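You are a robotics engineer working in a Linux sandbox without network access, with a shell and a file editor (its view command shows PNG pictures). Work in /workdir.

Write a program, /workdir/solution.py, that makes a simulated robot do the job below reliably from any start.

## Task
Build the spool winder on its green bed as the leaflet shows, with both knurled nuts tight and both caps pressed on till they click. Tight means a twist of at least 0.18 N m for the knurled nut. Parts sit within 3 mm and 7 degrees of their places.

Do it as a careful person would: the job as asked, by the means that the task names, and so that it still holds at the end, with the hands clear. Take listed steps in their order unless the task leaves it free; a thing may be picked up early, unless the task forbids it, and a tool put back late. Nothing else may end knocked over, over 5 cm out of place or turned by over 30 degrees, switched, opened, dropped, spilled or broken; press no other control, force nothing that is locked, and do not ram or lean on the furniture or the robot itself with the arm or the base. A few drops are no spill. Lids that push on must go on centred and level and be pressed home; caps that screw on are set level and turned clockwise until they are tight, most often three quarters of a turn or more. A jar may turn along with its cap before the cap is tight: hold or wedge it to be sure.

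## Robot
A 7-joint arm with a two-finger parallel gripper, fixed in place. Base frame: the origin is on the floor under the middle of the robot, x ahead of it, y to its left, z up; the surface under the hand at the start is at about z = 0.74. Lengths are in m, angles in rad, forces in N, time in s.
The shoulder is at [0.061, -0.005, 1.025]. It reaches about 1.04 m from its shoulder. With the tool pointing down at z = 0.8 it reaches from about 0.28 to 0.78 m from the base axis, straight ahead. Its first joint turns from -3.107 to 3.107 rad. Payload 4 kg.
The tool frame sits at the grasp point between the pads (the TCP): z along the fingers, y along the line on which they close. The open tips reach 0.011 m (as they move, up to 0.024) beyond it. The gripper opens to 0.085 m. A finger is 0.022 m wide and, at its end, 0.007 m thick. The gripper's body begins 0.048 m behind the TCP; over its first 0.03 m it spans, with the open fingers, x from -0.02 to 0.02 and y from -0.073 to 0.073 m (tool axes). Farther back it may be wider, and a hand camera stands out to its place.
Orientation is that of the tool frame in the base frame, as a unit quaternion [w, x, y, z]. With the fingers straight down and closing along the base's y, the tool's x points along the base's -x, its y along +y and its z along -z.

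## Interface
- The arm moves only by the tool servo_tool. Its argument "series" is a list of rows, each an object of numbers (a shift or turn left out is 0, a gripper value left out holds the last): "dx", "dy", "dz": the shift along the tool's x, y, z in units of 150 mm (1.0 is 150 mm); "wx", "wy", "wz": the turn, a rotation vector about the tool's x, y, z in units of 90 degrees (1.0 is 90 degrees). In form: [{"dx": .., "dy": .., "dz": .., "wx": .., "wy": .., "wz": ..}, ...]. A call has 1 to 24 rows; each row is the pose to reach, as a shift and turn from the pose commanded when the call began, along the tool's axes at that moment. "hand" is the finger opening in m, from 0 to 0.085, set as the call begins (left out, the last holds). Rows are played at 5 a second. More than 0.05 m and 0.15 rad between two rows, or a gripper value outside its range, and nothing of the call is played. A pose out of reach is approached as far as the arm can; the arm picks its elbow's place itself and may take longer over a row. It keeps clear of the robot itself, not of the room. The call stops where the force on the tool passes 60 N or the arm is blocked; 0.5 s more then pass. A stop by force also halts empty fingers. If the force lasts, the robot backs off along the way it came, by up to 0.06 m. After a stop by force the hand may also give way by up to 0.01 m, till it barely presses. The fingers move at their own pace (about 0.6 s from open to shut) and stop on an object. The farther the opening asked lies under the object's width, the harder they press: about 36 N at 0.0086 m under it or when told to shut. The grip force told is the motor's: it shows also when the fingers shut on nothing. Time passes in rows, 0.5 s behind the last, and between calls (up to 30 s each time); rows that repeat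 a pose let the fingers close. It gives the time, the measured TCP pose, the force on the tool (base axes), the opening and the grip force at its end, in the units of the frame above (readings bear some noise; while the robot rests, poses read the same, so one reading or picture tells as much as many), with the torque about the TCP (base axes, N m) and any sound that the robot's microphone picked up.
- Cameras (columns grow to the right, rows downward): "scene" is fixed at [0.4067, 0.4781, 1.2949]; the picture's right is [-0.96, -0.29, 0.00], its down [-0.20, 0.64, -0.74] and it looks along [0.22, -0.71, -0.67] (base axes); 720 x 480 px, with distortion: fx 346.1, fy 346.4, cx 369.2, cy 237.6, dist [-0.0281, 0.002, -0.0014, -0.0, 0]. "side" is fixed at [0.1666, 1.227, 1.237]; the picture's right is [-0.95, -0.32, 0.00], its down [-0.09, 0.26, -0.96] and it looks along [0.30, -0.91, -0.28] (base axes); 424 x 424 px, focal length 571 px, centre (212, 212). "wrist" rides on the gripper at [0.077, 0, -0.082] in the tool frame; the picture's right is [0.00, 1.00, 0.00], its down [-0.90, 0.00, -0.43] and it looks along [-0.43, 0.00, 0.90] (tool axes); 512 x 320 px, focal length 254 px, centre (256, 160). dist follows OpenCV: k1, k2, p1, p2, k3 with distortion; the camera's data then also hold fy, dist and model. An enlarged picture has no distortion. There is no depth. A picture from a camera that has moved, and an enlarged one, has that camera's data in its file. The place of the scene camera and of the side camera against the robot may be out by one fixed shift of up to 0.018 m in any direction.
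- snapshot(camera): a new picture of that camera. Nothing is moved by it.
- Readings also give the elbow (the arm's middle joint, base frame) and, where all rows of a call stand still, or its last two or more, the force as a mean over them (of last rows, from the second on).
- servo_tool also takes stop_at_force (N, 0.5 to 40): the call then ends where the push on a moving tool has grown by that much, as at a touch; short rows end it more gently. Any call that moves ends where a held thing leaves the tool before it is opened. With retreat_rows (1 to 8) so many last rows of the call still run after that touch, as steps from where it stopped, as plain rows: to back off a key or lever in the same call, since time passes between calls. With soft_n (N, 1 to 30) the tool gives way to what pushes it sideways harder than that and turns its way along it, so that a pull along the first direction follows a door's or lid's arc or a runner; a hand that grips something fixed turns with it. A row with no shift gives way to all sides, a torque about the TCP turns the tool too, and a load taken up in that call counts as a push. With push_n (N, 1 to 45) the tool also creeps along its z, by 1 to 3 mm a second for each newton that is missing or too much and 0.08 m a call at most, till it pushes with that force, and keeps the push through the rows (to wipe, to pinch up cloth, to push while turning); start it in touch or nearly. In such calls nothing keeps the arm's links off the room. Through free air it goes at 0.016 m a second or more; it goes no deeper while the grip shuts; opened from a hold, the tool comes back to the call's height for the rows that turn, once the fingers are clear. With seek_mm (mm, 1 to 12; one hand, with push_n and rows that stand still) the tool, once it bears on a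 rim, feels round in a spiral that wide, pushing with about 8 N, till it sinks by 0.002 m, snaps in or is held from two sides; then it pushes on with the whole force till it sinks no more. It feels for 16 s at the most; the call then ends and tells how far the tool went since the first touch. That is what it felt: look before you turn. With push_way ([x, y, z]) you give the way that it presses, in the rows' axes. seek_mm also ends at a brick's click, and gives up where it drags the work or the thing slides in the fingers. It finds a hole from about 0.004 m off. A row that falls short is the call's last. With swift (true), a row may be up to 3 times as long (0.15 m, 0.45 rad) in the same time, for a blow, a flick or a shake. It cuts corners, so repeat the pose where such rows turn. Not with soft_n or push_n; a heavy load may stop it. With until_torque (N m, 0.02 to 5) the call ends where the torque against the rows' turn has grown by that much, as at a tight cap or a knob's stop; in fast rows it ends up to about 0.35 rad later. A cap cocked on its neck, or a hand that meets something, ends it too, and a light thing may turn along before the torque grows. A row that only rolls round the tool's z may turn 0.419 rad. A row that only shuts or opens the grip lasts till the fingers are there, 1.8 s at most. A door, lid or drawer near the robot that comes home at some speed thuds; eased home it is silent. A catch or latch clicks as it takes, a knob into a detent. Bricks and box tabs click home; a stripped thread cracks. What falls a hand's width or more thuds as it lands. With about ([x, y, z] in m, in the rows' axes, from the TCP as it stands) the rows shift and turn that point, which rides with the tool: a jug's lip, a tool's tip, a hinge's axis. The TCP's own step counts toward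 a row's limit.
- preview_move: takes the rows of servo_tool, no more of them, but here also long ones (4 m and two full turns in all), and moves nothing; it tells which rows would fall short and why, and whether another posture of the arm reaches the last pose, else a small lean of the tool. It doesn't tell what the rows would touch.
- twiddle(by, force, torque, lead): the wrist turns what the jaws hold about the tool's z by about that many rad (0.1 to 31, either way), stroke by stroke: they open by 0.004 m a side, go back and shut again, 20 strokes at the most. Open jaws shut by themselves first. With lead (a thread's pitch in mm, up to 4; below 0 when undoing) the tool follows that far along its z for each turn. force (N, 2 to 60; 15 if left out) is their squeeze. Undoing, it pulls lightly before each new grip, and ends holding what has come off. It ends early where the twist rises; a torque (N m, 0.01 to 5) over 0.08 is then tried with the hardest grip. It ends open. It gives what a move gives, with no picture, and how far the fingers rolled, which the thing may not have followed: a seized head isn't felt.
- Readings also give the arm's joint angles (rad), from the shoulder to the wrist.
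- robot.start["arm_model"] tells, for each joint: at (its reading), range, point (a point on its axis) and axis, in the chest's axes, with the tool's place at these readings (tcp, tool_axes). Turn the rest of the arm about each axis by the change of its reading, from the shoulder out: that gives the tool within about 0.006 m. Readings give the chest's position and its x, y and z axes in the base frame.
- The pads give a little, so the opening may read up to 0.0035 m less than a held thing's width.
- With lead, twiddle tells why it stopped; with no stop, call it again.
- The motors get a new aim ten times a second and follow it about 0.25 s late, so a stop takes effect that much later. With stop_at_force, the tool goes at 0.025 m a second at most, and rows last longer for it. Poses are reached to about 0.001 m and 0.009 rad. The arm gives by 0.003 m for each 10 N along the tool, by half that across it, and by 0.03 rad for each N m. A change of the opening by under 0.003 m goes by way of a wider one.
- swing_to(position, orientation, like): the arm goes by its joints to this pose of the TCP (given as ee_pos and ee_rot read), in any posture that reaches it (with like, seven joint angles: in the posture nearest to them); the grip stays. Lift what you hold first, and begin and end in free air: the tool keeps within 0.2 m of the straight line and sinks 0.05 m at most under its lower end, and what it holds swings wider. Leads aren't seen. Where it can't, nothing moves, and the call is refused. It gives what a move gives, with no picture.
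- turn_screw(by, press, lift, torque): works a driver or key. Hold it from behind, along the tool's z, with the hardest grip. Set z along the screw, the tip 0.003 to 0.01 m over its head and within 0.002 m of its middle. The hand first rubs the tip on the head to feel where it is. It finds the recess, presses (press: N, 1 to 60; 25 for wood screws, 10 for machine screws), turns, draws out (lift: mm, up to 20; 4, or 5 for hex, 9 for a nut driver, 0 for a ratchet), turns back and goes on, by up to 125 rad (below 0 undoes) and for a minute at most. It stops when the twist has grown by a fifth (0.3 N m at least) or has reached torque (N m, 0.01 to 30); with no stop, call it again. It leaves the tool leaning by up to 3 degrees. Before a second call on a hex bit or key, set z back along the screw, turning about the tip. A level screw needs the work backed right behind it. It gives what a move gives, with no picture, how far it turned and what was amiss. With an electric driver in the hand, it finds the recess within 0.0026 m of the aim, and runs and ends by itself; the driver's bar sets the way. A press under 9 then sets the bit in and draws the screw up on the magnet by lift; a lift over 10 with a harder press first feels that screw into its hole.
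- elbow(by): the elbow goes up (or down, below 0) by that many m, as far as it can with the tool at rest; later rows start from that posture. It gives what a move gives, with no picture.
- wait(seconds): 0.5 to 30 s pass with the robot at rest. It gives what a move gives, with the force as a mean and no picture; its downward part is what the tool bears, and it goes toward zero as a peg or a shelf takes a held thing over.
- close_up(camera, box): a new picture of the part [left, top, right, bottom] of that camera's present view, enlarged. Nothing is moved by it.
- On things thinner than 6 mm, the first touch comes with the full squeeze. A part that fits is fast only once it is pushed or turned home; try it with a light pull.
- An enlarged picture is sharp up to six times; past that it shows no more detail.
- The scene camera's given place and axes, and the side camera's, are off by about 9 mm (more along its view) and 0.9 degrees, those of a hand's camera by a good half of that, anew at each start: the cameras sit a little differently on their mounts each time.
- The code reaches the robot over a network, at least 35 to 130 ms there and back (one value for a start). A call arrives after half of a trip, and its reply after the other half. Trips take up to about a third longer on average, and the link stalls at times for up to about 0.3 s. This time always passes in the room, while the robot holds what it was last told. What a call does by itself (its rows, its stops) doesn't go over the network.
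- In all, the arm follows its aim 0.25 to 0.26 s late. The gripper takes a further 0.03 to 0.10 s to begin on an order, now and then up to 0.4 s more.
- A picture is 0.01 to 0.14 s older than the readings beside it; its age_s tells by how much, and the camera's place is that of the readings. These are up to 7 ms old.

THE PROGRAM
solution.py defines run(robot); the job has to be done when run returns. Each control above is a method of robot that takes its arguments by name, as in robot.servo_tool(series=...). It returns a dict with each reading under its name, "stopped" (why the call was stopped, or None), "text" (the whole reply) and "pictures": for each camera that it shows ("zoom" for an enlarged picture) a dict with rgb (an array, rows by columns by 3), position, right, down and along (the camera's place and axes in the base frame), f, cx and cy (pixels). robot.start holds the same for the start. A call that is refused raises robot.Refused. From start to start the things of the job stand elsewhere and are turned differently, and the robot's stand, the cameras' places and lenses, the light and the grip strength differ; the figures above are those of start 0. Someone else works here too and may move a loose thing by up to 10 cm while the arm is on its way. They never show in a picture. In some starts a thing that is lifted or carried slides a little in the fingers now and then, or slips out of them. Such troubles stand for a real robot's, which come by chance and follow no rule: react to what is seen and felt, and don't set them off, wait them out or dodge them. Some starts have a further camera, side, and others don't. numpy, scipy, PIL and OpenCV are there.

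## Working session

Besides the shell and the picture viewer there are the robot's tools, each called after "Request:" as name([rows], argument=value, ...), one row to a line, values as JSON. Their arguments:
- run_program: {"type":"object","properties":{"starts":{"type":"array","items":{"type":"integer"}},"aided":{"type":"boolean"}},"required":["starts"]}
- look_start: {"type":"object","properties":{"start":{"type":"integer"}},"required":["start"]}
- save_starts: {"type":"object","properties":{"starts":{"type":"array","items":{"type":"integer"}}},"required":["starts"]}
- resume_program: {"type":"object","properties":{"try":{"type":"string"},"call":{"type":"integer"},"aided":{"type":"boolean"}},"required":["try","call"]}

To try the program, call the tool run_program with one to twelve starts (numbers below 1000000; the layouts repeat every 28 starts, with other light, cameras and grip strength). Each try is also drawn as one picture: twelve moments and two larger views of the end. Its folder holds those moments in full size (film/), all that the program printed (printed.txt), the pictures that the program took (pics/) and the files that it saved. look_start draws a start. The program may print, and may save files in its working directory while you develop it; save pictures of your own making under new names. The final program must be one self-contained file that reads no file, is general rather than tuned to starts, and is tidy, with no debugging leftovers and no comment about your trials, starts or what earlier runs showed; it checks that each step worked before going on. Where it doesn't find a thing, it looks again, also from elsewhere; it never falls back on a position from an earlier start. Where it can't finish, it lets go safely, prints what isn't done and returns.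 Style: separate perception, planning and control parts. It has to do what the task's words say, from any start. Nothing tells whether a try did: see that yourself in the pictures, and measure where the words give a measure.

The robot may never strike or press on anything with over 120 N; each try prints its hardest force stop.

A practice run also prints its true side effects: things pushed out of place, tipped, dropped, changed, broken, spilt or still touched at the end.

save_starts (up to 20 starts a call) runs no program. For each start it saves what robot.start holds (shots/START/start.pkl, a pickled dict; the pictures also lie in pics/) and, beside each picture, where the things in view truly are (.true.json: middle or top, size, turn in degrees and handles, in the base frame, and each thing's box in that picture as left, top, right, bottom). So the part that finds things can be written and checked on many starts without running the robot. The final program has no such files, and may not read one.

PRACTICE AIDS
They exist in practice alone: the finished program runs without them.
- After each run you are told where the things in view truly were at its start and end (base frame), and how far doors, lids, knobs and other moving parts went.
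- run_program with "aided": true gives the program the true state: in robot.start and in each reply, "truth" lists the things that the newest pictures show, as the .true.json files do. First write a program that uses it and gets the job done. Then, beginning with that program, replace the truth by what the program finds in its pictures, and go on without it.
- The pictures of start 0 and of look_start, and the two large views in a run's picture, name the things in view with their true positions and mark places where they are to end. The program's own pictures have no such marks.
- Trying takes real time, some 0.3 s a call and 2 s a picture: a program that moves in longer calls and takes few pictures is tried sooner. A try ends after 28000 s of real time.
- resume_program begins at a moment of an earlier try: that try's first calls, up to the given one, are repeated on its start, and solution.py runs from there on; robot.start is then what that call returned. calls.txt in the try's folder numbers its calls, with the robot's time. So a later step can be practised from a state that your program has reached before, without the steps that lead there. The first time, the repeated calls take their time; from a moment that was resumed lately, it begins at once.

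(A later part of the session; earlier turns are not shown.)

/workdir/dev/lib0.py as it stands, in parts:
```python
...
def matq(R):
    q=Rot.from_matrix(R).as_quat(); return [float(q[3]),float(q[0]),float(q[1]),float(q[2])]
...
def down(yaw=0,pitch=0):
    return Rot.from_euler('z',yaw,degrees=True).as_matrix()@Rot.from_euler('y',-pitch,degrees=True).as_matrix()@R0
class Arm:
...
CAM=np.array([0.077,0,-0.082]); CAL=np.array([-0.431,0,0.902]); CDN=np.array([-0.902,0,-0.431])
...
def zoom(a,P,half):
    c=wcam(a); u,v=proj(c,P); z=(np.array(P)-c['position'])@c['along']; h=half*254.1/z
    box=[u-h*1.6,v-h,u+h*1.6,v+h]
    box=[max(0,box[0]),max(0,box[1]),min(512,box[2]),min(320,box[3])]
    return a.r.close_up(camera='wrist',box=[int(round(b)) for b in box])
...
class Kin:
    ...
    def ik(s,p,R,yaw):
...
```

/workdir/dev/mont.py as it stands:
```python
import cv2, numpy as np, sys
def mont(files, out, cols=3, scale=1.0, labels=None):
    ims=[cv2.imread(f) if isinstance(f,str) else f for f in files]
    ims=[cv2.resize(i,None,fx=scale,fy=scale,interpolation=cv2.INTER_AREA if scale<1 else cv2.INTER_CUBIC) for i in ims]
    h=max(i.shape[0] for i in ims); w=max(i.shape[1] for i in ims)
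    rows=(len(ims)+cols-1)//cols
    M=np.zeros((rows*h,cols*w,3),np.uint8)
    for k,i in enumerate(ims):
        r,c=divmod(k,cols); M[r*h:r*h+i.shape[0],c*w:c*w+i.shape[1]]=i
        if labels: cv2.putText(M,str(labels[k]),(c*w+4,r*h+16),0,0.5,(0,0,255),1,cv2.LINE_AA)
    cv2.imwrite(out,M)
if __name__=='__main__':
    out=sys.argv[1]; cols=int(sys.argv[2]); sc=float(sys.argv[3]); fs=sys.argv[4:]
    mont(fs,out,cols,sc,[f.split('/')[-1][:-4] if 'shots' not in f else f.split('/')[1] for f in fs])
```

View /workdir/pics/lay.png

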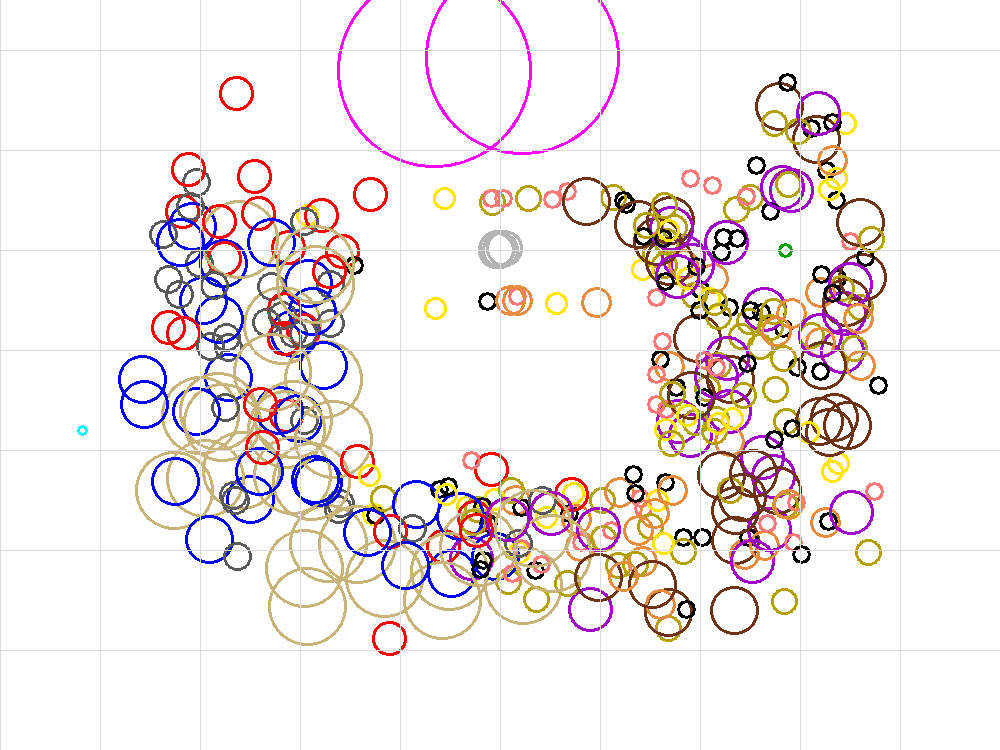

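```bash
cd /workdir; cat >> dev/lib0.py <<'EOF'
def pose(yaw,tilt=0,taz=0):
    ax=np.array([np.sin(np.radians(taz)),-np.cos(np.radians(taz)),0])
    return Rot.from_rotvec(ax*np.radians(tilt)).as_matrix()@down(yaw)
def swing(a,k,p,R,yaw):
    q=k.ik(np.array(p),R,yaw)
    if q is None: print('no ik',p); return None
    a.last=a.r.swing_to(position=[float(x) for x in p],orientation=matq(R),like=[float(x) for x in q])
    a.p=np.array(p,float); a.R=R
    if a.last['stopped'] or np.linalg.norm(a.p-a.last['ee_pos'])>0.003: print(a.last['text'])
    return a.last
def look2(a,k,P,yaw,tilt,taz,dist,v=120):
    R=pose(yaw,tilt,taz); d=CAL+CDN*(v-160)/254.1; d/=np.linalg.norm(d)
    return swing(a,k,np.array(P)-R@d*dist-R@CAM,R,yaw)
EOF
cat dev/lib0.py > solution.py; cat >> solution.py <<'EOF'
def run(robot):
    a=Arm(robot); D=[]; k=Kin(robot.start)
    def rec(tag,r):
        pic=list(r['pictures'].values())[0]; D.append(dict(tag=tag,pic=pic,cp=a.p.copy(),cR=a.R.copy(),last={k:v for k,v in a.last.items() if k!='pictures'}))
        pickle.dump(D,open('geo8.pkl','wb'))
    T=[t for t in robot.start['truth']]
    C=np.array([0.562,-0.025,0.752])
    for yaw,tilt,taz,dist in ((0,-15,0,0.26),(0,0,0,0.26),(0,25,0,0.30),(45,0,0,0.28),(90,0,0,0.3),(90,20,90,0.3),(135,0,0,0.28),(180,0,0,0.26),(180,-25,0,0.28),(180,20,0,0.26),(225,0,0,0.28),(270,0,0,0.3)):
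        r=look2(a,k,C,yaw,tilt,taz,dist)
        if r is None: continue
        print(yaw,tilt,r['clock'],r['ee_pos'],a.p.round(4),r['joint angles'])
        rec(('bed',yaw,tilt,'full'),robot.snapshot(camera='wrist'))
        for dy in (-0.085,0,0.085):
            rec(('bed',yaw,tilt,dy),zoom(a,C+[0,dy,0.01],0.055))
    look2(a,k,C,90,0,0,0.3)
    for t in T:
        P=np.array(t['centre']); az=np.degrees(np.arctan2(P[1],P[0]))
        if 'leaflet' in t['name']: continue
        for yaw,tilt,dist in ((10,40,0.27),(10,0,0.25),(180,15,0.25)):
            if yaw==180 and P[1]<-0.3: continue
            r=look2(a,k,P,yaw,tilt,0,dist)
            if r is None: continue
            rec((t['name'],t['centre'],t['yaw'],yaw,tilt),zoom(a,P,max(0.026,0.62*max(t['size'])) if 'bridge' not in t['name'] else 0.08))
EOF
```

```text
(no output)
```

Request:
run_program(starts=[8], aided=true)

```text
start 8: the program ran to its end; ended at 229 s after 102 calls; force stops 0; side effects: none; picture: runs/006_start8/film.png
truly, at the start (base frame, m): large gear middle [0.47, 0.239, 0.767], turned -161.0 degrees; medium gear middle [0.367, 0.029, 0.748], turned -153.0 degrees; spindle gear middle [0.681, 0.256, 0.777], turned 95.0 degrees; gear bridge middle [0.692, -0.017, 0.756], turned -91.0 degrees; spacer middle [0.425, 0.105, 0.748], turned -60.0 degrees; spacer middle [0.554, -0.398, 0.748], turned 13.0 degrees; crank handle middle [0.616, 0.15, 0.76], turned 118.0 degrees; bare spool middle [0.421, -0.096, 0.76], turned 4.0 degrees; thread guide middle [0.69, -0.305, 0.774], turned -90.0 degrees; cone disc middle [0.738, -0.106, 0.745], turned 74.0 degrees; silk cone middle [0.463, -0.293, 0.777], turned -170.0 degrees; knurled nut middle [0.674, -0.184,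 0.747], turned 73.0 degrees; knurled nut middle [0.605, -0.331, 0.747], turned 75.0 degrees; crank cap middle [0.44, -0.014, 0.747], turned -166.0 degrees; spool cap middle [0.535, -0.176, 0.747], turned -13.0 degrees
truly, at the end (base frame, m): large gear middle [0.47, 0.239, 0.767], turned -161.0 degrees; medium gear middle [0.367, 0.029, 0.748], turned -153.0 degrees; spindle gear middle [0.681, 0.256, 0.777], turned 95.0 degrees; gear bridge middle [0.692, -0.017, 0.756], turned -91.0 degrees; spacer middle [0.425, 0.105, 0.748], turned -60.0 degrees; spacer middle [0.554, -0.398, 0.748], turned 13.0 degrees; crank handle middle [0.616, 0.15, 0.76], turned 118.0 degrees; bare spool middle [0.421, -0.096, 0.76], turned 4.0 degrees; thread guide middle [0.69, -0.305, 0.774], turned -90.0 degrees; cone disc middle [0.738, -0.106, 0.745], turned 74.0 degrees; silk cone middle [0.463, -0.293, 0.777], turned -170.0 degrees; knurled nut middle [0.674, -0.184, 0.747], turned 73.0 degrees; knurled nut middle [0.605, -0.331, 0.747], turned 75.0 degrees; crank cap middle [0.44, -0.014, 0.747], turned -166.0 degrees; spool cap middle [0.535, -0.176, 0.747], turned -13.0 degrees; spool winder leaflet middle [0.879, -0.02, 0.873], turned -90.0 degrees
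6] [ 0.5599 -0.0271  0.9383] [-0.059, 0.543, -0.002, 1.478, -0.002, 1.117, -2.3]
90 0 23.3 [0.5624, -0.0336, 0.9577] [ 0.562  -0.0337  0.9575] [-0.056, 0.532, 0.024, 1.431, -0.016, 1.18, -1.487]
90 20 25.9 [0.5624, -0.1033, 0.942] [ 0.562  -0.1034  0.9421] [-0.391, 0.653, 0.009, 1.33, -0.335, 1.312, -1.059]
135 0 28.1 [0.5646, -0.0266, 0.9384] [ 0.5641 -0.0271  0.9383] [-0.051, 0.55, 0.01, 1.466, -0.005, 1.121, -0.726]
180 0 31.6 [0.5594, -0.0251, 0.9193] [ 0.5593 -0.025   0.9192] [-0.063, 0.565, -0.016, 1.508, 0.01, 1.07, 0.044]
no ik [ 0.64343606 -0.025       0.91962814]
180 20 34.8 [0.5021, -0.0247, 0.9083] [ 0.5022 -0.025   0.9082] [-0.089, 0.293, -0.016, 2.089, -0.052, 0.414, 0.124]
225 0 38.1 [0.5639, -0.0227, 0.9377] [ 0.5641 -0.0229  0.9383] [-0.07, 0.553, -0.035, 1.464, 0.021, 1.124, 0.82]
270 0 41.6 [0.5622, -0.0167, 0.958] [ 0.562  -0.0163  0.9575] [-0.047, 0.527, -0.017, 1.44, 0.009, 1.171, 1.595]
no ik [0.35630258 0.23898132 0.90233448]
no ik [0.47551895 0.23997314 0.92458845]
no ik [0.25330258 0.02898132 0.88333448]
no ik [0.37251895 0.02997314 0.90558845]
no ik [0.56730258 0.25598132 0.91233448]
no ik [0.68651895 0.25697314 0.93458845]
no ik [ 0.57830258 -0.01701868  0.89133448]
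no ik [0.31130258 0.10498132 0.88333448]
no ik [0.43051895 0.10597314 0.90558845]
clock: 86.6
ee_pos: [0.4579, -0.367, 0.8848]
ee_rot: [0.34, -0.111, 0.933, -0.025]
ft_force: [14.4, 35.2, 3.2]
moment: [-1.37, 0.58, 0.4]
grip_width: 0.0802
grip_force: 0.0
joint angles: [-1.089, 0.599, -0.002, 1.895, -1.168, 0.682, -0.857]
elbow: [0.1656, -0.212, 1.375]
chest position: [0.0003, 0.0007, 1.0248]
chest axes: [[1.0, 0.0, -0.0003], [0.0, 1.0, -0.001], [0.0003, 0.001, 1.0]]
clock: 89.4
ee_pos: [0.5062, -0.3595, 0.8866]
ee_rot: [0.282, -0.12, 0.951, 0.044]
ft_force: [0.6, 1.6, 0.2]
moment: [-0.17, 0.01, -0.08]
grip_width: 0.0853
grip_force: 0.2
joint angles: [-0.962, 0.668, 0.003, 1.634, -0.801, 0.812, -1.367]
elbow: [0.2042, -0.2143, 1.3554]
the forearm leant on something, up to 85 N
chest position: [0.0002, -0.0, 1.0248]
chest axes: [[1.0, -0.0001, -0.0001], [0.0001, 1.0, 0.0], [0.0001, 0.0, 1.0]]
hardest press of base, trunk or arm so far: 83 N
stops so far: 1
stopped: the arm was blocked (forearm on something outside); the commanded pose is now the measured one
no ik [0.50230258 0.14998132 0.89533448]
no ik [0.62151895 0.15097314 0.91758845]
no ik [ 0.30730258 -0.09601868  0.89533448]
no ik [ 0.69551895 -0.30402686  0.93158845]
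no ik [ 0.32630258 -0.01401868  0.88233448]
```

```bash
cd /workdir; ls runs/006_start8; python3 - <<'EOF'
import cv2,pickle,sys
sys.path.insert(0,'dev')
from mont import mont
import glob
D=pickle.load(open(glob.glob('runs/006_start8/**/geo8.pkl',recursive=True)[0],'rb'))
for i,d in enumerate(D): print(i,d['tag'],end='; ')
im=[d['pic']['rgb'][...,::-1] for d in D]
idx=[4,5,6,7,9,10,11,17,19]
mont([im[i] for i in idx],'pics/g1.png',3,1.1,idx)
idx=list(range(44,len(D)))
mont([im[i][:,56:456] for i in idx],'pics/g2.png',5,1,idx)
EOF
```

```text
calls.txt
film
film.png
geo8.pkl
pics
printed.txt
solution.py
0 ('bed', 0, 25, 'full'); 1 ('bed', 0, 25, -0.085); 2 ('bed', 0, 25, 0); 3 ('bed', 0, 25, 0.085); 4 ('bed', 45, 0, 'full'); 5 ('bed', 45, 0, -0.085); 6 ('bed', 45, 0, 0); 7 ('bed', 45, 0, 0.085); 8 ('bed', 90, 0, 'full'); 9 ('bed', 90, 0, -0.085); 10 ('bed', 90, 0, 0); 11 ('bed', 90, 0, 0.085); 12 ('bed', 90, 20, 'full'); 13 ('bed', 90, 20, -0.085); 14 ('bed', 90, 20, 0); 15 ('bed', 90, 20, 0.085); 16 ('bed', 135, 0, 'full'); 17 ('bed', 135, 0, -0.085); 18 ('bed', 135, 0, 0); 19 ('bed', 135, 0, 0.085); 20 ('bed', 180, 0, 'full'); 21 ('bed', 180, 0, -0.085); 22 ('bed', 180, 0, 0); 23 ('bed', 180, 0, 0.085); 24 ('bed', 180, 20, 'full'); 25 ('bed', 180, 20, -0.085); 26 ('bed', 180, 20, 0); 27 ('bed', 180, 20, 0.085); 28 ('bed', 225, 0, 'full'); 29 ('bed', 225, 0, -0.085); 30 ('bed', 225, 0, 0); 31 ('bed', 225, 0, 0.085); 32 ('bed', 270, 0, 'full'); 33 ('bed', 270, 0, -0.085); 34 ('bed', 270, 0, 0); 35 ('bed', 270, 0, 0.085); 36 ('large gear', [0.47, 0.239, 0.767], -161.0, 180, 15); 37 ('medium gear', [0.367, 0.029, 0.748], -153.0, 180, 15); 38 ('spindle gear', [0.681, 0.256, 0.777], 95.0, 180, 15); 39 ('gear bridge', [0.692, -0.017, 0.756], -91.0, 10, 0); 40 ('gear bridge',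 [0.692, -0.017, 0.756], -91.0, 180, 15); 41 ('spacer', [0.425, 0.105, 0.748], -60.0, 180, 15); 42 ('spacer', [0.554, -0.398, 0.748], 13.0, 10, 40); 43 ('spacer', [0.554, -0.398, 0.748], 13.0, 10, 0); 44 ('crank handle', [0.616, 0.15, 0.76], 118.0, 180, 15); 45 ('bare spool', [0.421, -0.096, 0.76], 4.0, 10, 0); 46 ('bare spool', [0.421, -0.096, 0.76], 4.0, 180, 15); 47 ('thread guide', [0.69, -0.305, 0.774], -90.0, 10, 40); 48 ('cone disc', [0.738, -0.106, 0.745], 74.0, 10, 40); 49 ('cone disc', [0.738, -0.106, 0.745], 74.0, 10, 0); 50 ('cone disc', [0.738, -0.106, 0.745], 74.0, 180, 15); 51 ('silk cone', [0.463, -0.293, 0.777], -170.0, 10, 40); 52 ('silk cone', [0.463, -0.293, 0.777], -170.0, 10, 0); 53 ('silk cone', [0.463, -0.293, 0.777], -170.0, 180, 15); 54 ('knurled nut', [0.674, -0.184, 0.747], 73.0, 10, 40); 55 ('knurled nut', [0.674, -0.184, 0.747], 73.0, 10, 0); 56 ('knurled nut', [0.674, -0.184, 0.747], 73.0, 180, 15); 57 ('knurled nut', [0.605, -0.331, 0.747], 75.0, 10, 40); 58 ('knurled nut', [0.605, -0.331, 0.747], 75.0, 10, 0); 59 ('crank cap', [0.44, -0.014, 0.747], -166.0, 10, 0); 60 ('crank cap', [0.44, -0.014, 0.747], -166.0, 180, 15); 61 ('spool cap', [0.535, -0.176, 0.747], -13.0, 10, 40); 62 ('spool cap', [0.535, -0.176, 0.747], -13.0, 10, 0); 63 ('spool cap', [0.535, -0.176, 0.747], -13.0, 180, 15); 
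```

View /workdir/pics/g1.png

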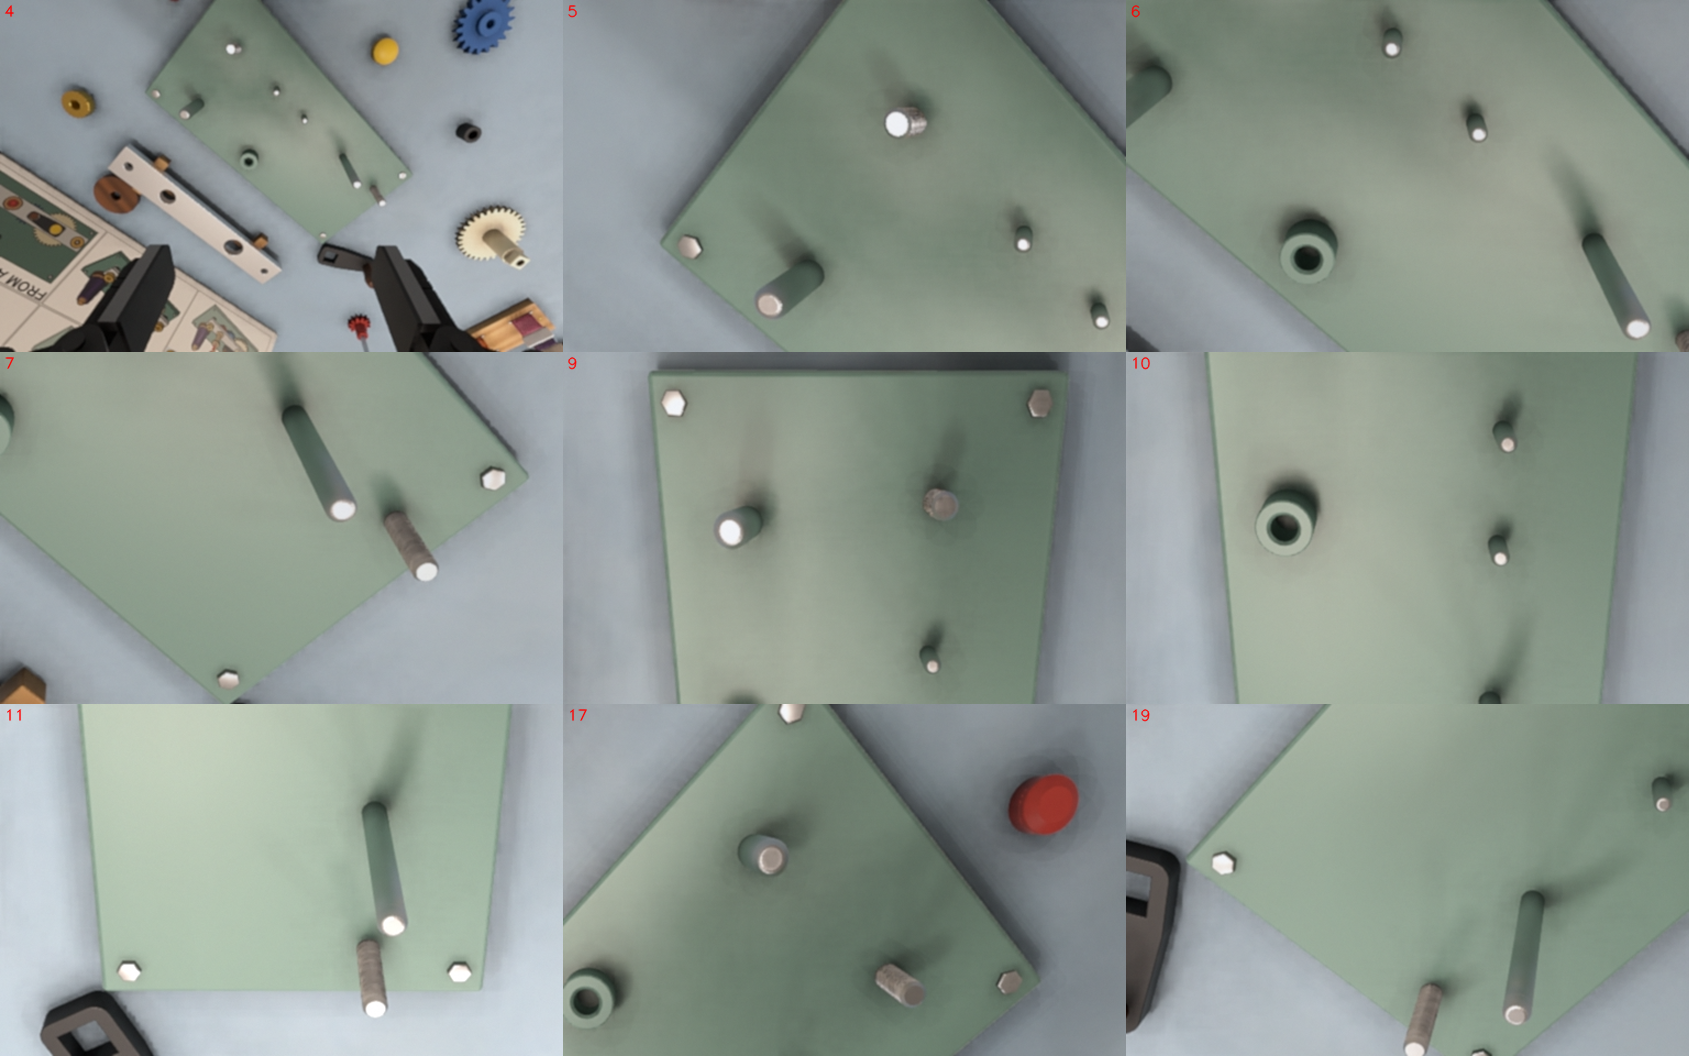

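View /workdir/pics/g2.png

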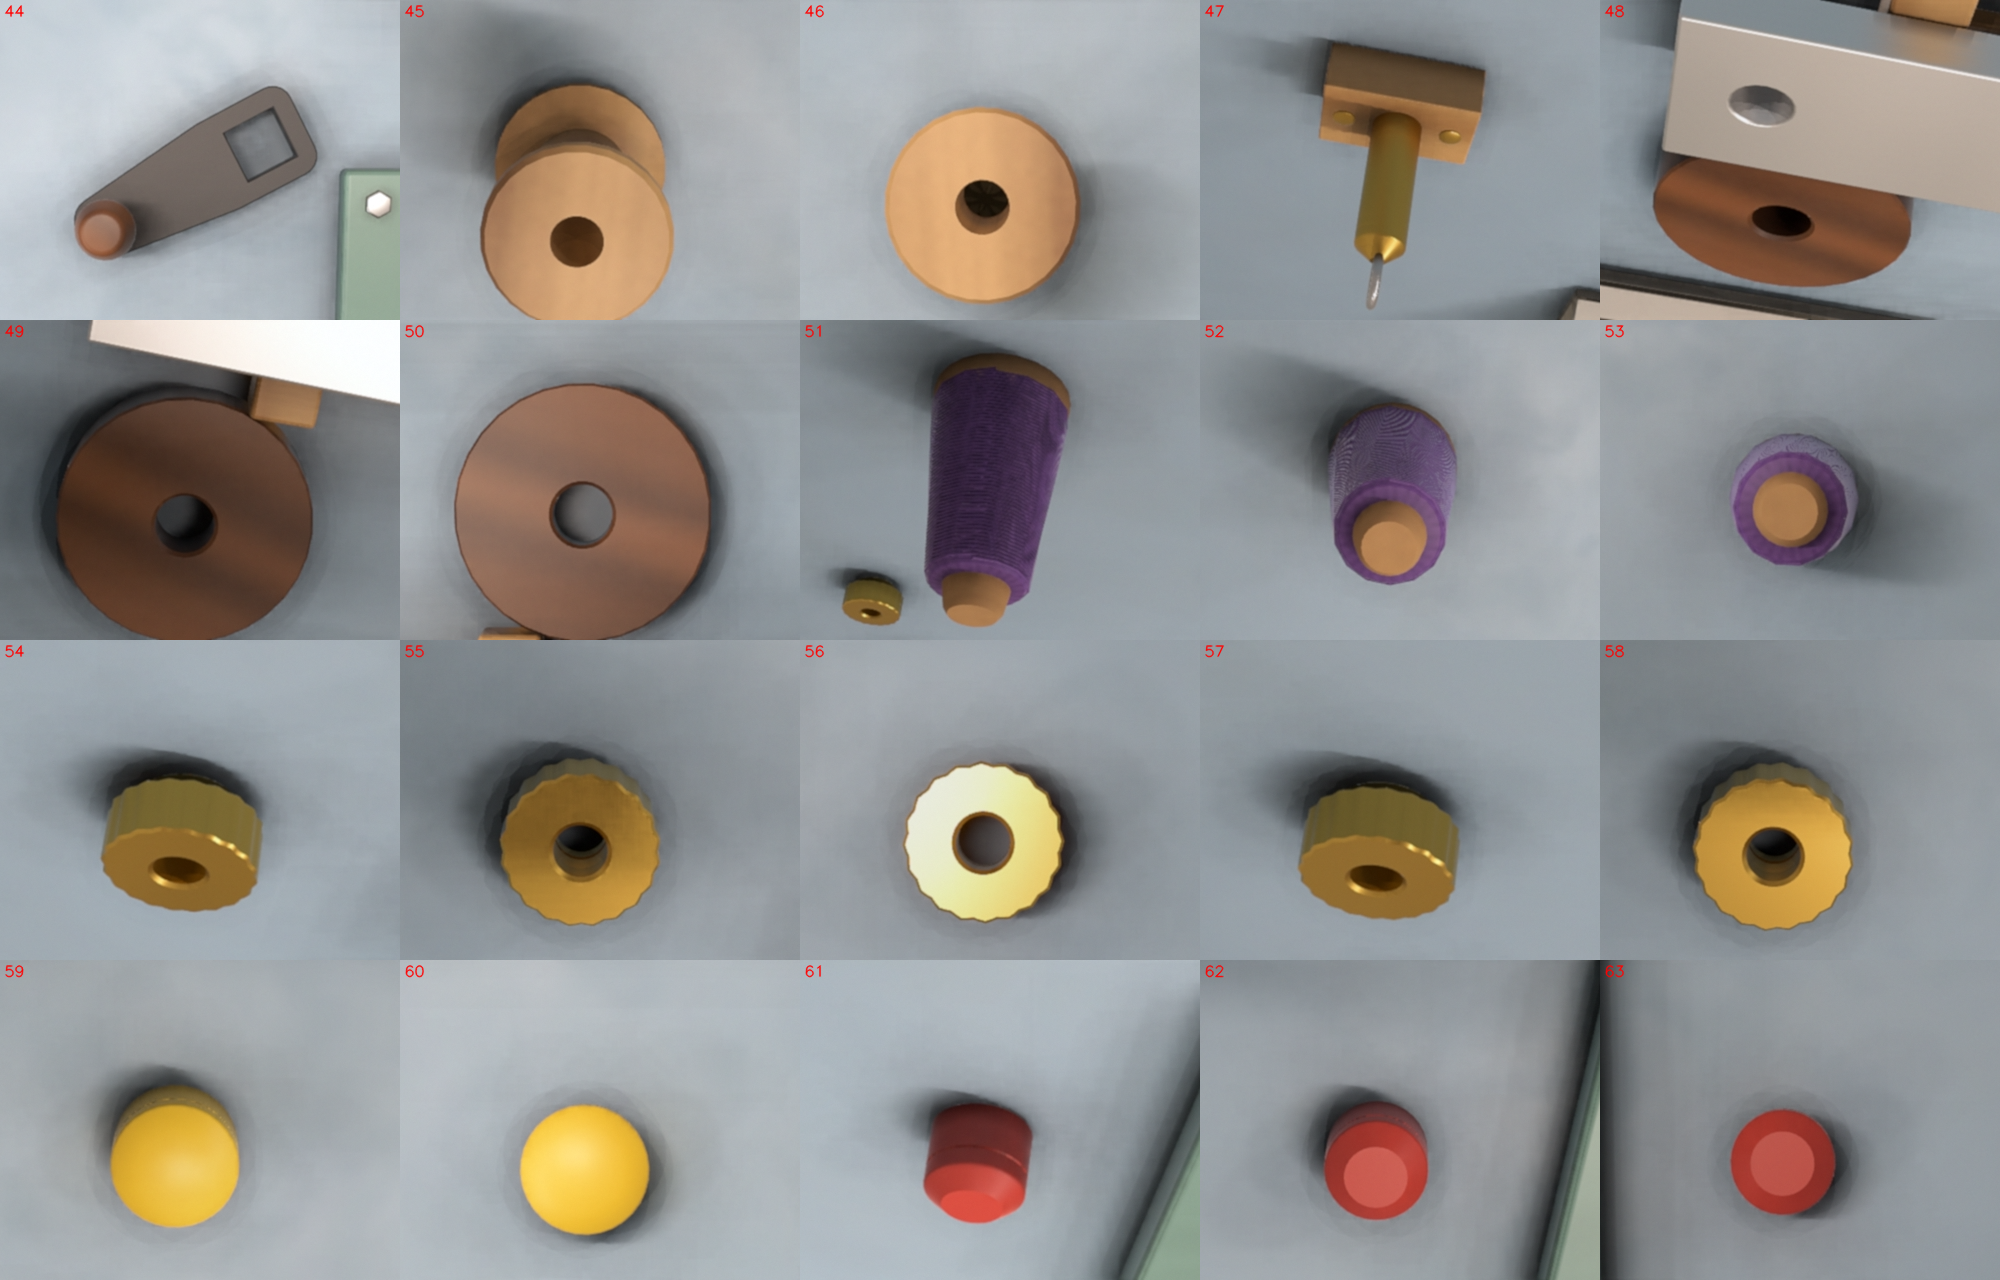

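```bash
cd /workdir; cat > dev/bedfit0.py <<'EOF'
import sys; sys.path.insert(0,'dev')
import numpy as np, cv2, pickle
from scipy.spatial.transform import Rotation as Rot
from scipy.optimize import least_squares
from mont import mont
D=pickle.load(open('runs/006_start8/geo8.pkl','rb'))
def cam(pic,m):
    R=np.stack([pic['right'],pic['down'],pic['along']],1); u,_,vt=np.linalg.svd(R); R=u@vt
    return pic['position']+R@m[:3], R@Rot.from_rotvec(m[3:6]).as_matrix()
def proj(pic,m,P):
    p,R=cam(pic,m); d=(P-p)@R
    return d[...,:2]/d[...,2:]*pic['f']*(1+m[6])+[pic['cx'],pic['cy']]
def ray(pic,m,uv,z):
    p,R=cam(pic,m); d=R@np.r_[(np.array(uv)-[pic['cx'],pic['cy']])/pic['f'],1]; return p+d*(z-p[2])/d[2]
# hand-picked from montage g1 (scale 1.1, tiles 563x352)
def px(i,x,y):
    idx=[4,5,6,7,9,10,11,17,19]; k=idx.index(i); r,c=divmod(k,3); return (i,((x-563*c)/1.1,(y-352*r)/1.1))
obs={'b++':[px(5,690,246),px(9,674,403),px(17,792,710)],'b+-':[px(9,1040,403),px(17,1009,982)],'b-+':[px(7,228,679),px(11,129,971),px(19,1223,863)],'b--':[px(7,493,478),px(11,459,972)],
'cone':[px(5,768,305),px(9,730,532),px(17,770,860)],'studR':[px(5,897,124),px(9,939,505),px(17,911,991)],'spin':[px(5,1023,244),px(6,1392,49),px(9,932,666),px(10,1508,444)],
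'med':[px(5,1101,322),px(6,1479,134),px(10,1500,559),px(19,1662,804)],'big':[px(6,1638,329),px(7,343,510),px(11,393,926),px(19,1516,1014)],'studL':[px(7,427,572),px(11,375,1009),px(19,1414,1050)],'sock':[px(6,1307,258),px(10,1284,529),px(17,591,1000)]}
names=list(obs)
x0=np.r_[np.zeros(7),np.concatenate([ray(D[obs[n][0][0]]['pic'],np.zeros(7),obs[n][0][1],0.77) for n in names])]
def res(x):
    r=[]
    for j,n in enumerate(names):
        for i,uv in obs[n]: r+=list(proj(D[i]['pic'],x[:7],x[7+3*j:10+3*j])-uv)
    return np.r_[r,x[:3]/0.004,x[3:6]/0.008,x[6]/1e-5]
s=least_squares(res,x0,x_scale=1e-3); x=s.x; print(x[:7].round(4),np.std(s.fun))
P=x[7:].reshape(-1,3); c=P[:4].mean(0); u=(P[0]+P[1]-P[2]-P[3]); u[2]=0; u/=np.linalg.norm(u); v=np.cross([0,0,1],u); print(c,np.degrees(np.arctan2(u[1],u[0])))
for n,p in zip(names,P): print(n,np.round([(p-c)@u*1e3,(p-c)@v*1e3,p[2]*1e3],1))
EOF
python3 dev/bedfit0.py
```

```text
[ 0.0032 -0.0022 -0.0014  0.0083 -0.001  -0.0009 -0.    ] 0.6060330293374012
[ 0.5545244  -0.02084053  0.75738044] -90.00380147805163
b++ [113.7  55.8 758.4]
b+- [113.9 -55.8 756.8]
b-+ [-113.7   54.6  756.8]
b-- [-113.9  -54.6  757.4]
cone [ 79.7  35.5 802.4]
studR [ 86.1 -23.5 786.6]
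spin [ 38.2 -24.3 777.6]
med [  2.2 -24.1 771.4]
big [-54.5 -23.8 818.7]
studL [-104.7  -23.8  788.2]
sock [ 12.2  41.1 771.5]
```

```bash
cd /workdir; cat > dev/bedfit1.py <<'EOF'
import sys; sys.path.insert(0,'dev')
import numpy as np, cv2, pickle
from scipy.spatial.transform import Rotation as Rot
from scipy.optimize import least_squares
from mont import mont
D=[d for d in pickle.load(open('runs/006_start8/geo8.pkl','rb')) if d['tag'][0]=='bed' and d['tag'][3]!='full']
OFF=float(sys.argv[1]); FS=float(sys.argv[2])
def cam(pic,m):
    R=np.stack([pic['right'],pic['down'],pic['along']],1); u,_,vt=np.linalg.svd(R); R=u@vt
    return pic['position']+R@m[:3], R@Rot.from_rotvec(m[3:6]).as_matrix()
def proj(pic,m,P):
    p,R=cam(pic,m); d=(P-p)@R
    return d[...,:2]/d[...,2:]*pic['f']*(1+m[6])+[pic['cx']-OFF,pic['cy']-OFF]
F={'b++':(114,55,757.5,3.7),'b+-':(114,-55,757.5,3.7),'b-+':(-114,55,757.5,3.7),'b--':(-114,-55,757.5,3.7),'cone':(80,36,802.4,3),'studR':(86,-24,788,3),'spin':(38,-24,777.6,1.8),'med':(2,-24,771.4,1.8),'big':(-55,-24,818.7,3),'studL':(-105,-24,788,3),'sock':(12,41,771.5,9),'sockin':(12,41,771.5,5.2)}
names=list(F); th=np.linspace(0,2*np.pi,36,endpoint=False)
def world(u,v,z): return np.stack([0.555+v/1e3,-0.02-u/1e3,z/1e3+0*u],-1)
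def circ(f,t=th): return world(f[0]+f[3]*np.cos(t),f[1]+f[3]*np.sin(t),f[2])
x=np.r_[[0.0032,-0.0022,-0.0014,0.0083,-0.001,-0.0009,0],(np.array(list(F.values()),float)+[0.8,-0.5,0,0]).ravel()]
ims=[cv2.GaussianBlur(d['pic']['rgb'].astype(np.float32),(0,0),0.8) for d in D]
for reach in (5,4,3,2,2):
    M=[]
    for d,im in zip(D,ims):
        for j,n in enumerate(names):
            f=x[7+4*j:11+4*j]; uv=proj(d['pic'],x[:7],circ(f)); t=proj(d['pic'],x[:7],circ(f,th+0.01))-uv
            if uv.min()<6 or uv[:,0].max()>505 or uv[:,1].max()>313: continue
            nr=np.stack([t[:,1],-t[:,0]],1); nr/=np.linalg.norm(nr,axis=1)[:,None]
            s=np.arange(-reach-.5,reach+.6,0.25); G=(uv[:,None]+s[None,:,None]*nr[:,None]).astype(np.float32)
            pr=cv2.remap(im,G[...,0],G[...,1],cv2.INTER_CUBIC); g=np.linalg.norm(pr[:,4:]-pr[:,:-4],axis=2); k=g.argmax(1); o=s[2:-2][k]
            ok=(g.max(1)>10)&(k>0)&(k<g.shape[1]-1)
            if ok.mean()>0.6: M.append((d['pic'],j,ok,nr[ok],(uv+o[:,None]*nr)[ok]))
    def res(x):
        r=[((proj(p,x[:7],circ(x[7+4*j:11+4*j])[ok])-e)*nr).sum(1) for p,j,ok,nr,e in M]
        return np.r_[np.concatenate(r),x[6]/FS]
    s=least_squares(res,x,x_scale=np.r_[[1e-3]*7,[1]*(len(x)-7)],loss='soft_l1',f_scale=0.4,max_nfev=8); x=s.x
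    print(reach,len(M),x[:7].round(5),np.median(np.abs(s.fun)).round(3),s.cost)
for j,n in enumerate(names): print(n,x[7+4*j:11+4*j].round(2))
np.save('dev/cal8.npy',x[:7])
EOF
python3 dev/bedfit1.py 0.5 1e-6; python3 dev/bedfit1.py 0 1e-6 | head -5 | tail -1;  python3 dev/bedfit1.py 0.5 1 | tail -13; python3 dev/bedfit1.py 0.5 1e-6 >/dev/null
```

```text
5 86 [ 0.00346 -0.00334 -0.00157  0.00629 -0.00194 -0.00108 -0.     ] 0.738 939.5003627260337
4 98 [ 0.00421 -0.00579 -0.00257  0.00069 -0.00476  0.00033 -0.     ] 0.533 677.5061361080177
3 108 [ 0.00376 -0.00574 -0.00286  0.00118 -0.00215 -0.00691 -0.     ] 0.472 574.613312168718
2 105 [ 0.00371 -0.00575 -0.00252  0.00129 -0.002   -0.00668 -0.     ] 0.444 410.59029213406984
2 105 [ 0.00368 -0.00576 -0.00233  0.00137 -0.00191 -0.00672 -0.     ] 0.469 402.6935667735914
b++ [116.32  56.94 753.98   3.4 ]
b+- [116.66 -56.08 754.18   3.59]
b-+ [-115.15   54.24  753.43    3.33]
b-- [-114.89  -56.86  753.62    3.39]
cone [ 82.02  35.82 796.51   3.2 ]
studR [ 88.62 -25.08 784.26   3.02]
spin [ 39.69 -25.26 771.7    1.83]
med [  3.26 -25.35 766.68   1.85]
big [-54.85 -25.56 814.04   2.82]
studL [-105.67  -25.68  784.04    3.02]
sock [ 12.26  41.67 765.44   8.67]
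sockin [ 11.84  41.38 765.76   4.79]
2 104 [ 0.00381 -0.00562 -0.00257  0.00112 -0.00183 -0.00613 -0.     ] 0.464 395.62915295467064
2 104 [ 0.00371 -0.00569 -0.00209  0.00148 -0.00202 -0.00664 -0.00216] 0.462 397.3167813611497
b++ [116.43  56.98 754.04   3.41]
b+- [116.76 -56.16 754.24   3.59]
b-+ [-115.24   54.32  753.53    3.34]
b-- [-115.04  -56.96  753.65    3.4 ]
cone [ 82.09  35.82 796.6    3.19]
studR [ 88.69 -25.11 784.35   3.02]
spin [ 39.72 -25.31 771.73   1.84]
med [  3.26 -25.39 766.7    1.85]
big [-54.89 -25.59 814.14   2.82]
studL [-105.76  -25.71  784.11    3.02]
sock [ 12.28  41.7  765.45   8.67]
sockin [ 11.84  41.46 765.73   4.8 ]
```

```bash
cd /workdir; sed -i 's/for reach in (5,4,3,2,2):/for reach in (8,8,7,6,5,5,4,4,3,3,2,2):/' dev/bedfit1.py; cat >> dev/bedfit1.py <<'EOF'
out=[]
for d,im in zip(D,ims):
    o=cv2.resize(d['pic']['rgb'][...,::-1],None,fx=1,fy=1)
    for j,n in enumerate(names):
        uv=proj(d['pic'],x[:7],circ(x[7+4*j:11+4*j]))
        for p in uv[::2]: cv2.circle(o,(int(p[0]*16),int(p[1]*16)),6,(0,0,255),-1,cv2.LINE_AA,4)
    out.append(o)
mont(out[::2][:12],'pics/g1.png',3,1.2)
for p in {id(m[0]):m[0] for m in M}.values():
    A=[];b=[]
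    for q,j,ok,nr,e in M:
        if q is p: A.append(nr); b.append(((proj(p,x[:7],circ(x[7+4*j:11+4*j])[ok])-e)*nr).sum(1))
    print(np.linalg.lstsq(np.concatenate(A),np.concatenate(b),rcond=None)[0].round(1),end=' ')
EOF
python3 dev/bedfit1.py 0.5 1e-6
```

```text
8 102 [ 0.00333 -0.00279 -0.00193  0.0073  -0.00131 -0.0009   0.     ] 1.37 2140.5500317735546
8 108 [ 0.00409 -0.00565 -0.00446  0.00016 -0.00395 -0.00187  0.     ] 0.826 1823.2051081365432
7 110 [ 0.00388 -0.00582 -0.00243  0.00088 -0.00283 -0.00444  0.     ] 0.638 1335.4614378027784
6 113 [ 0.00384 -0.00581 -0.00251  0.00087 -0.00267 -0.005    0.     ] 0.594 1200.3178442311478
5 112 [ 0.00385 -0.0058  -0.00266  0.00086 -0.00265 -0.00524  0.     ] 0.552 1036.1905615824146
5 113 [ 0.00383 -0.00575 -0.00255  0.00111 -0.00257 -0.00537 -0.     ] 0.535 978.5652410918595
4 111 [ 0.00388 -0.00574 -0.0028   0.00105 -0.00263 -0.00598 -0.     ] 0.535 879.1654485783577
4 111 [ 0.00389 -0.00571 -0.00294  0.00109 -0.00266 -0.00613 -0.     ] 0.514 862.1063248658606
3 106 [ 0.00375 -0.00578 -0.00248  0.00114 -0.0021  -0.00692 -0.     ] 0.507 651.5759980103521
3 107 [ 0.00374 -0.00581 -0.00231  0.00119 -0.00212 -0.00655 -0.     ] 0.505 634.9368192441458
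2 103 [ 0.00371 -0.00586 -0.00179  0.00126 -0.0021  -0.0064  -0.     ] 0.473 451.3173291484713
2 103 [ 0.00371 -0.00582 -0.00192  0.00132 -0.00211 -0.00642 -0.     ] 0.463 429.69234467903595
b++ [116.16  56.83 753.98   3.4 ]
b+- [116.48 -56.02 754.17   3.58]
b-+ [-114.87   54.21  753.56    3.33]
b-- [-114.72  -56.71  753.66    3.39]
cone [ 81.9   35.79 796.39   3.19]
studR [ 88.49 -25.07 784.22   3.01]
spin [ 39.62 -25.22 771.68   1.83]
med [  3.27 -24.7  763.53   0.  ]
big [-54.75 -25.49 813.98   2.82]
studL [-105.51  -25.58  784.01    3.02]
sock [ 12.26  41.61 765.43   8.65]
sockin [ 11.84  41.31 765.61   4.76]
[-0.1  0.2] [ 0.2 -0.1] [0.  0.1] [ 0.  -0.2] [-0.   0.1] [0.2 0.3] [-0.4 -0.4] [-0.1 -0. ] [-0.3 -0.4] [0.1 0.2] [ 0.1 -0.3] [0.3 0.2] [0.3 0.4] [0.4 0.5] [0.5 0.2] [-0.6 -0.6] [-0.3 -0.7] [ 0.2 -1.1] [-0.   0.2] [0.  0.1] [0.1 0.5] [ 0.1 -0.4] [ 0.  -0.1] [ 0.3 -0.5] [-0.2 -0. ] [-0.4  0.1] [-0.1  0.1] 
```

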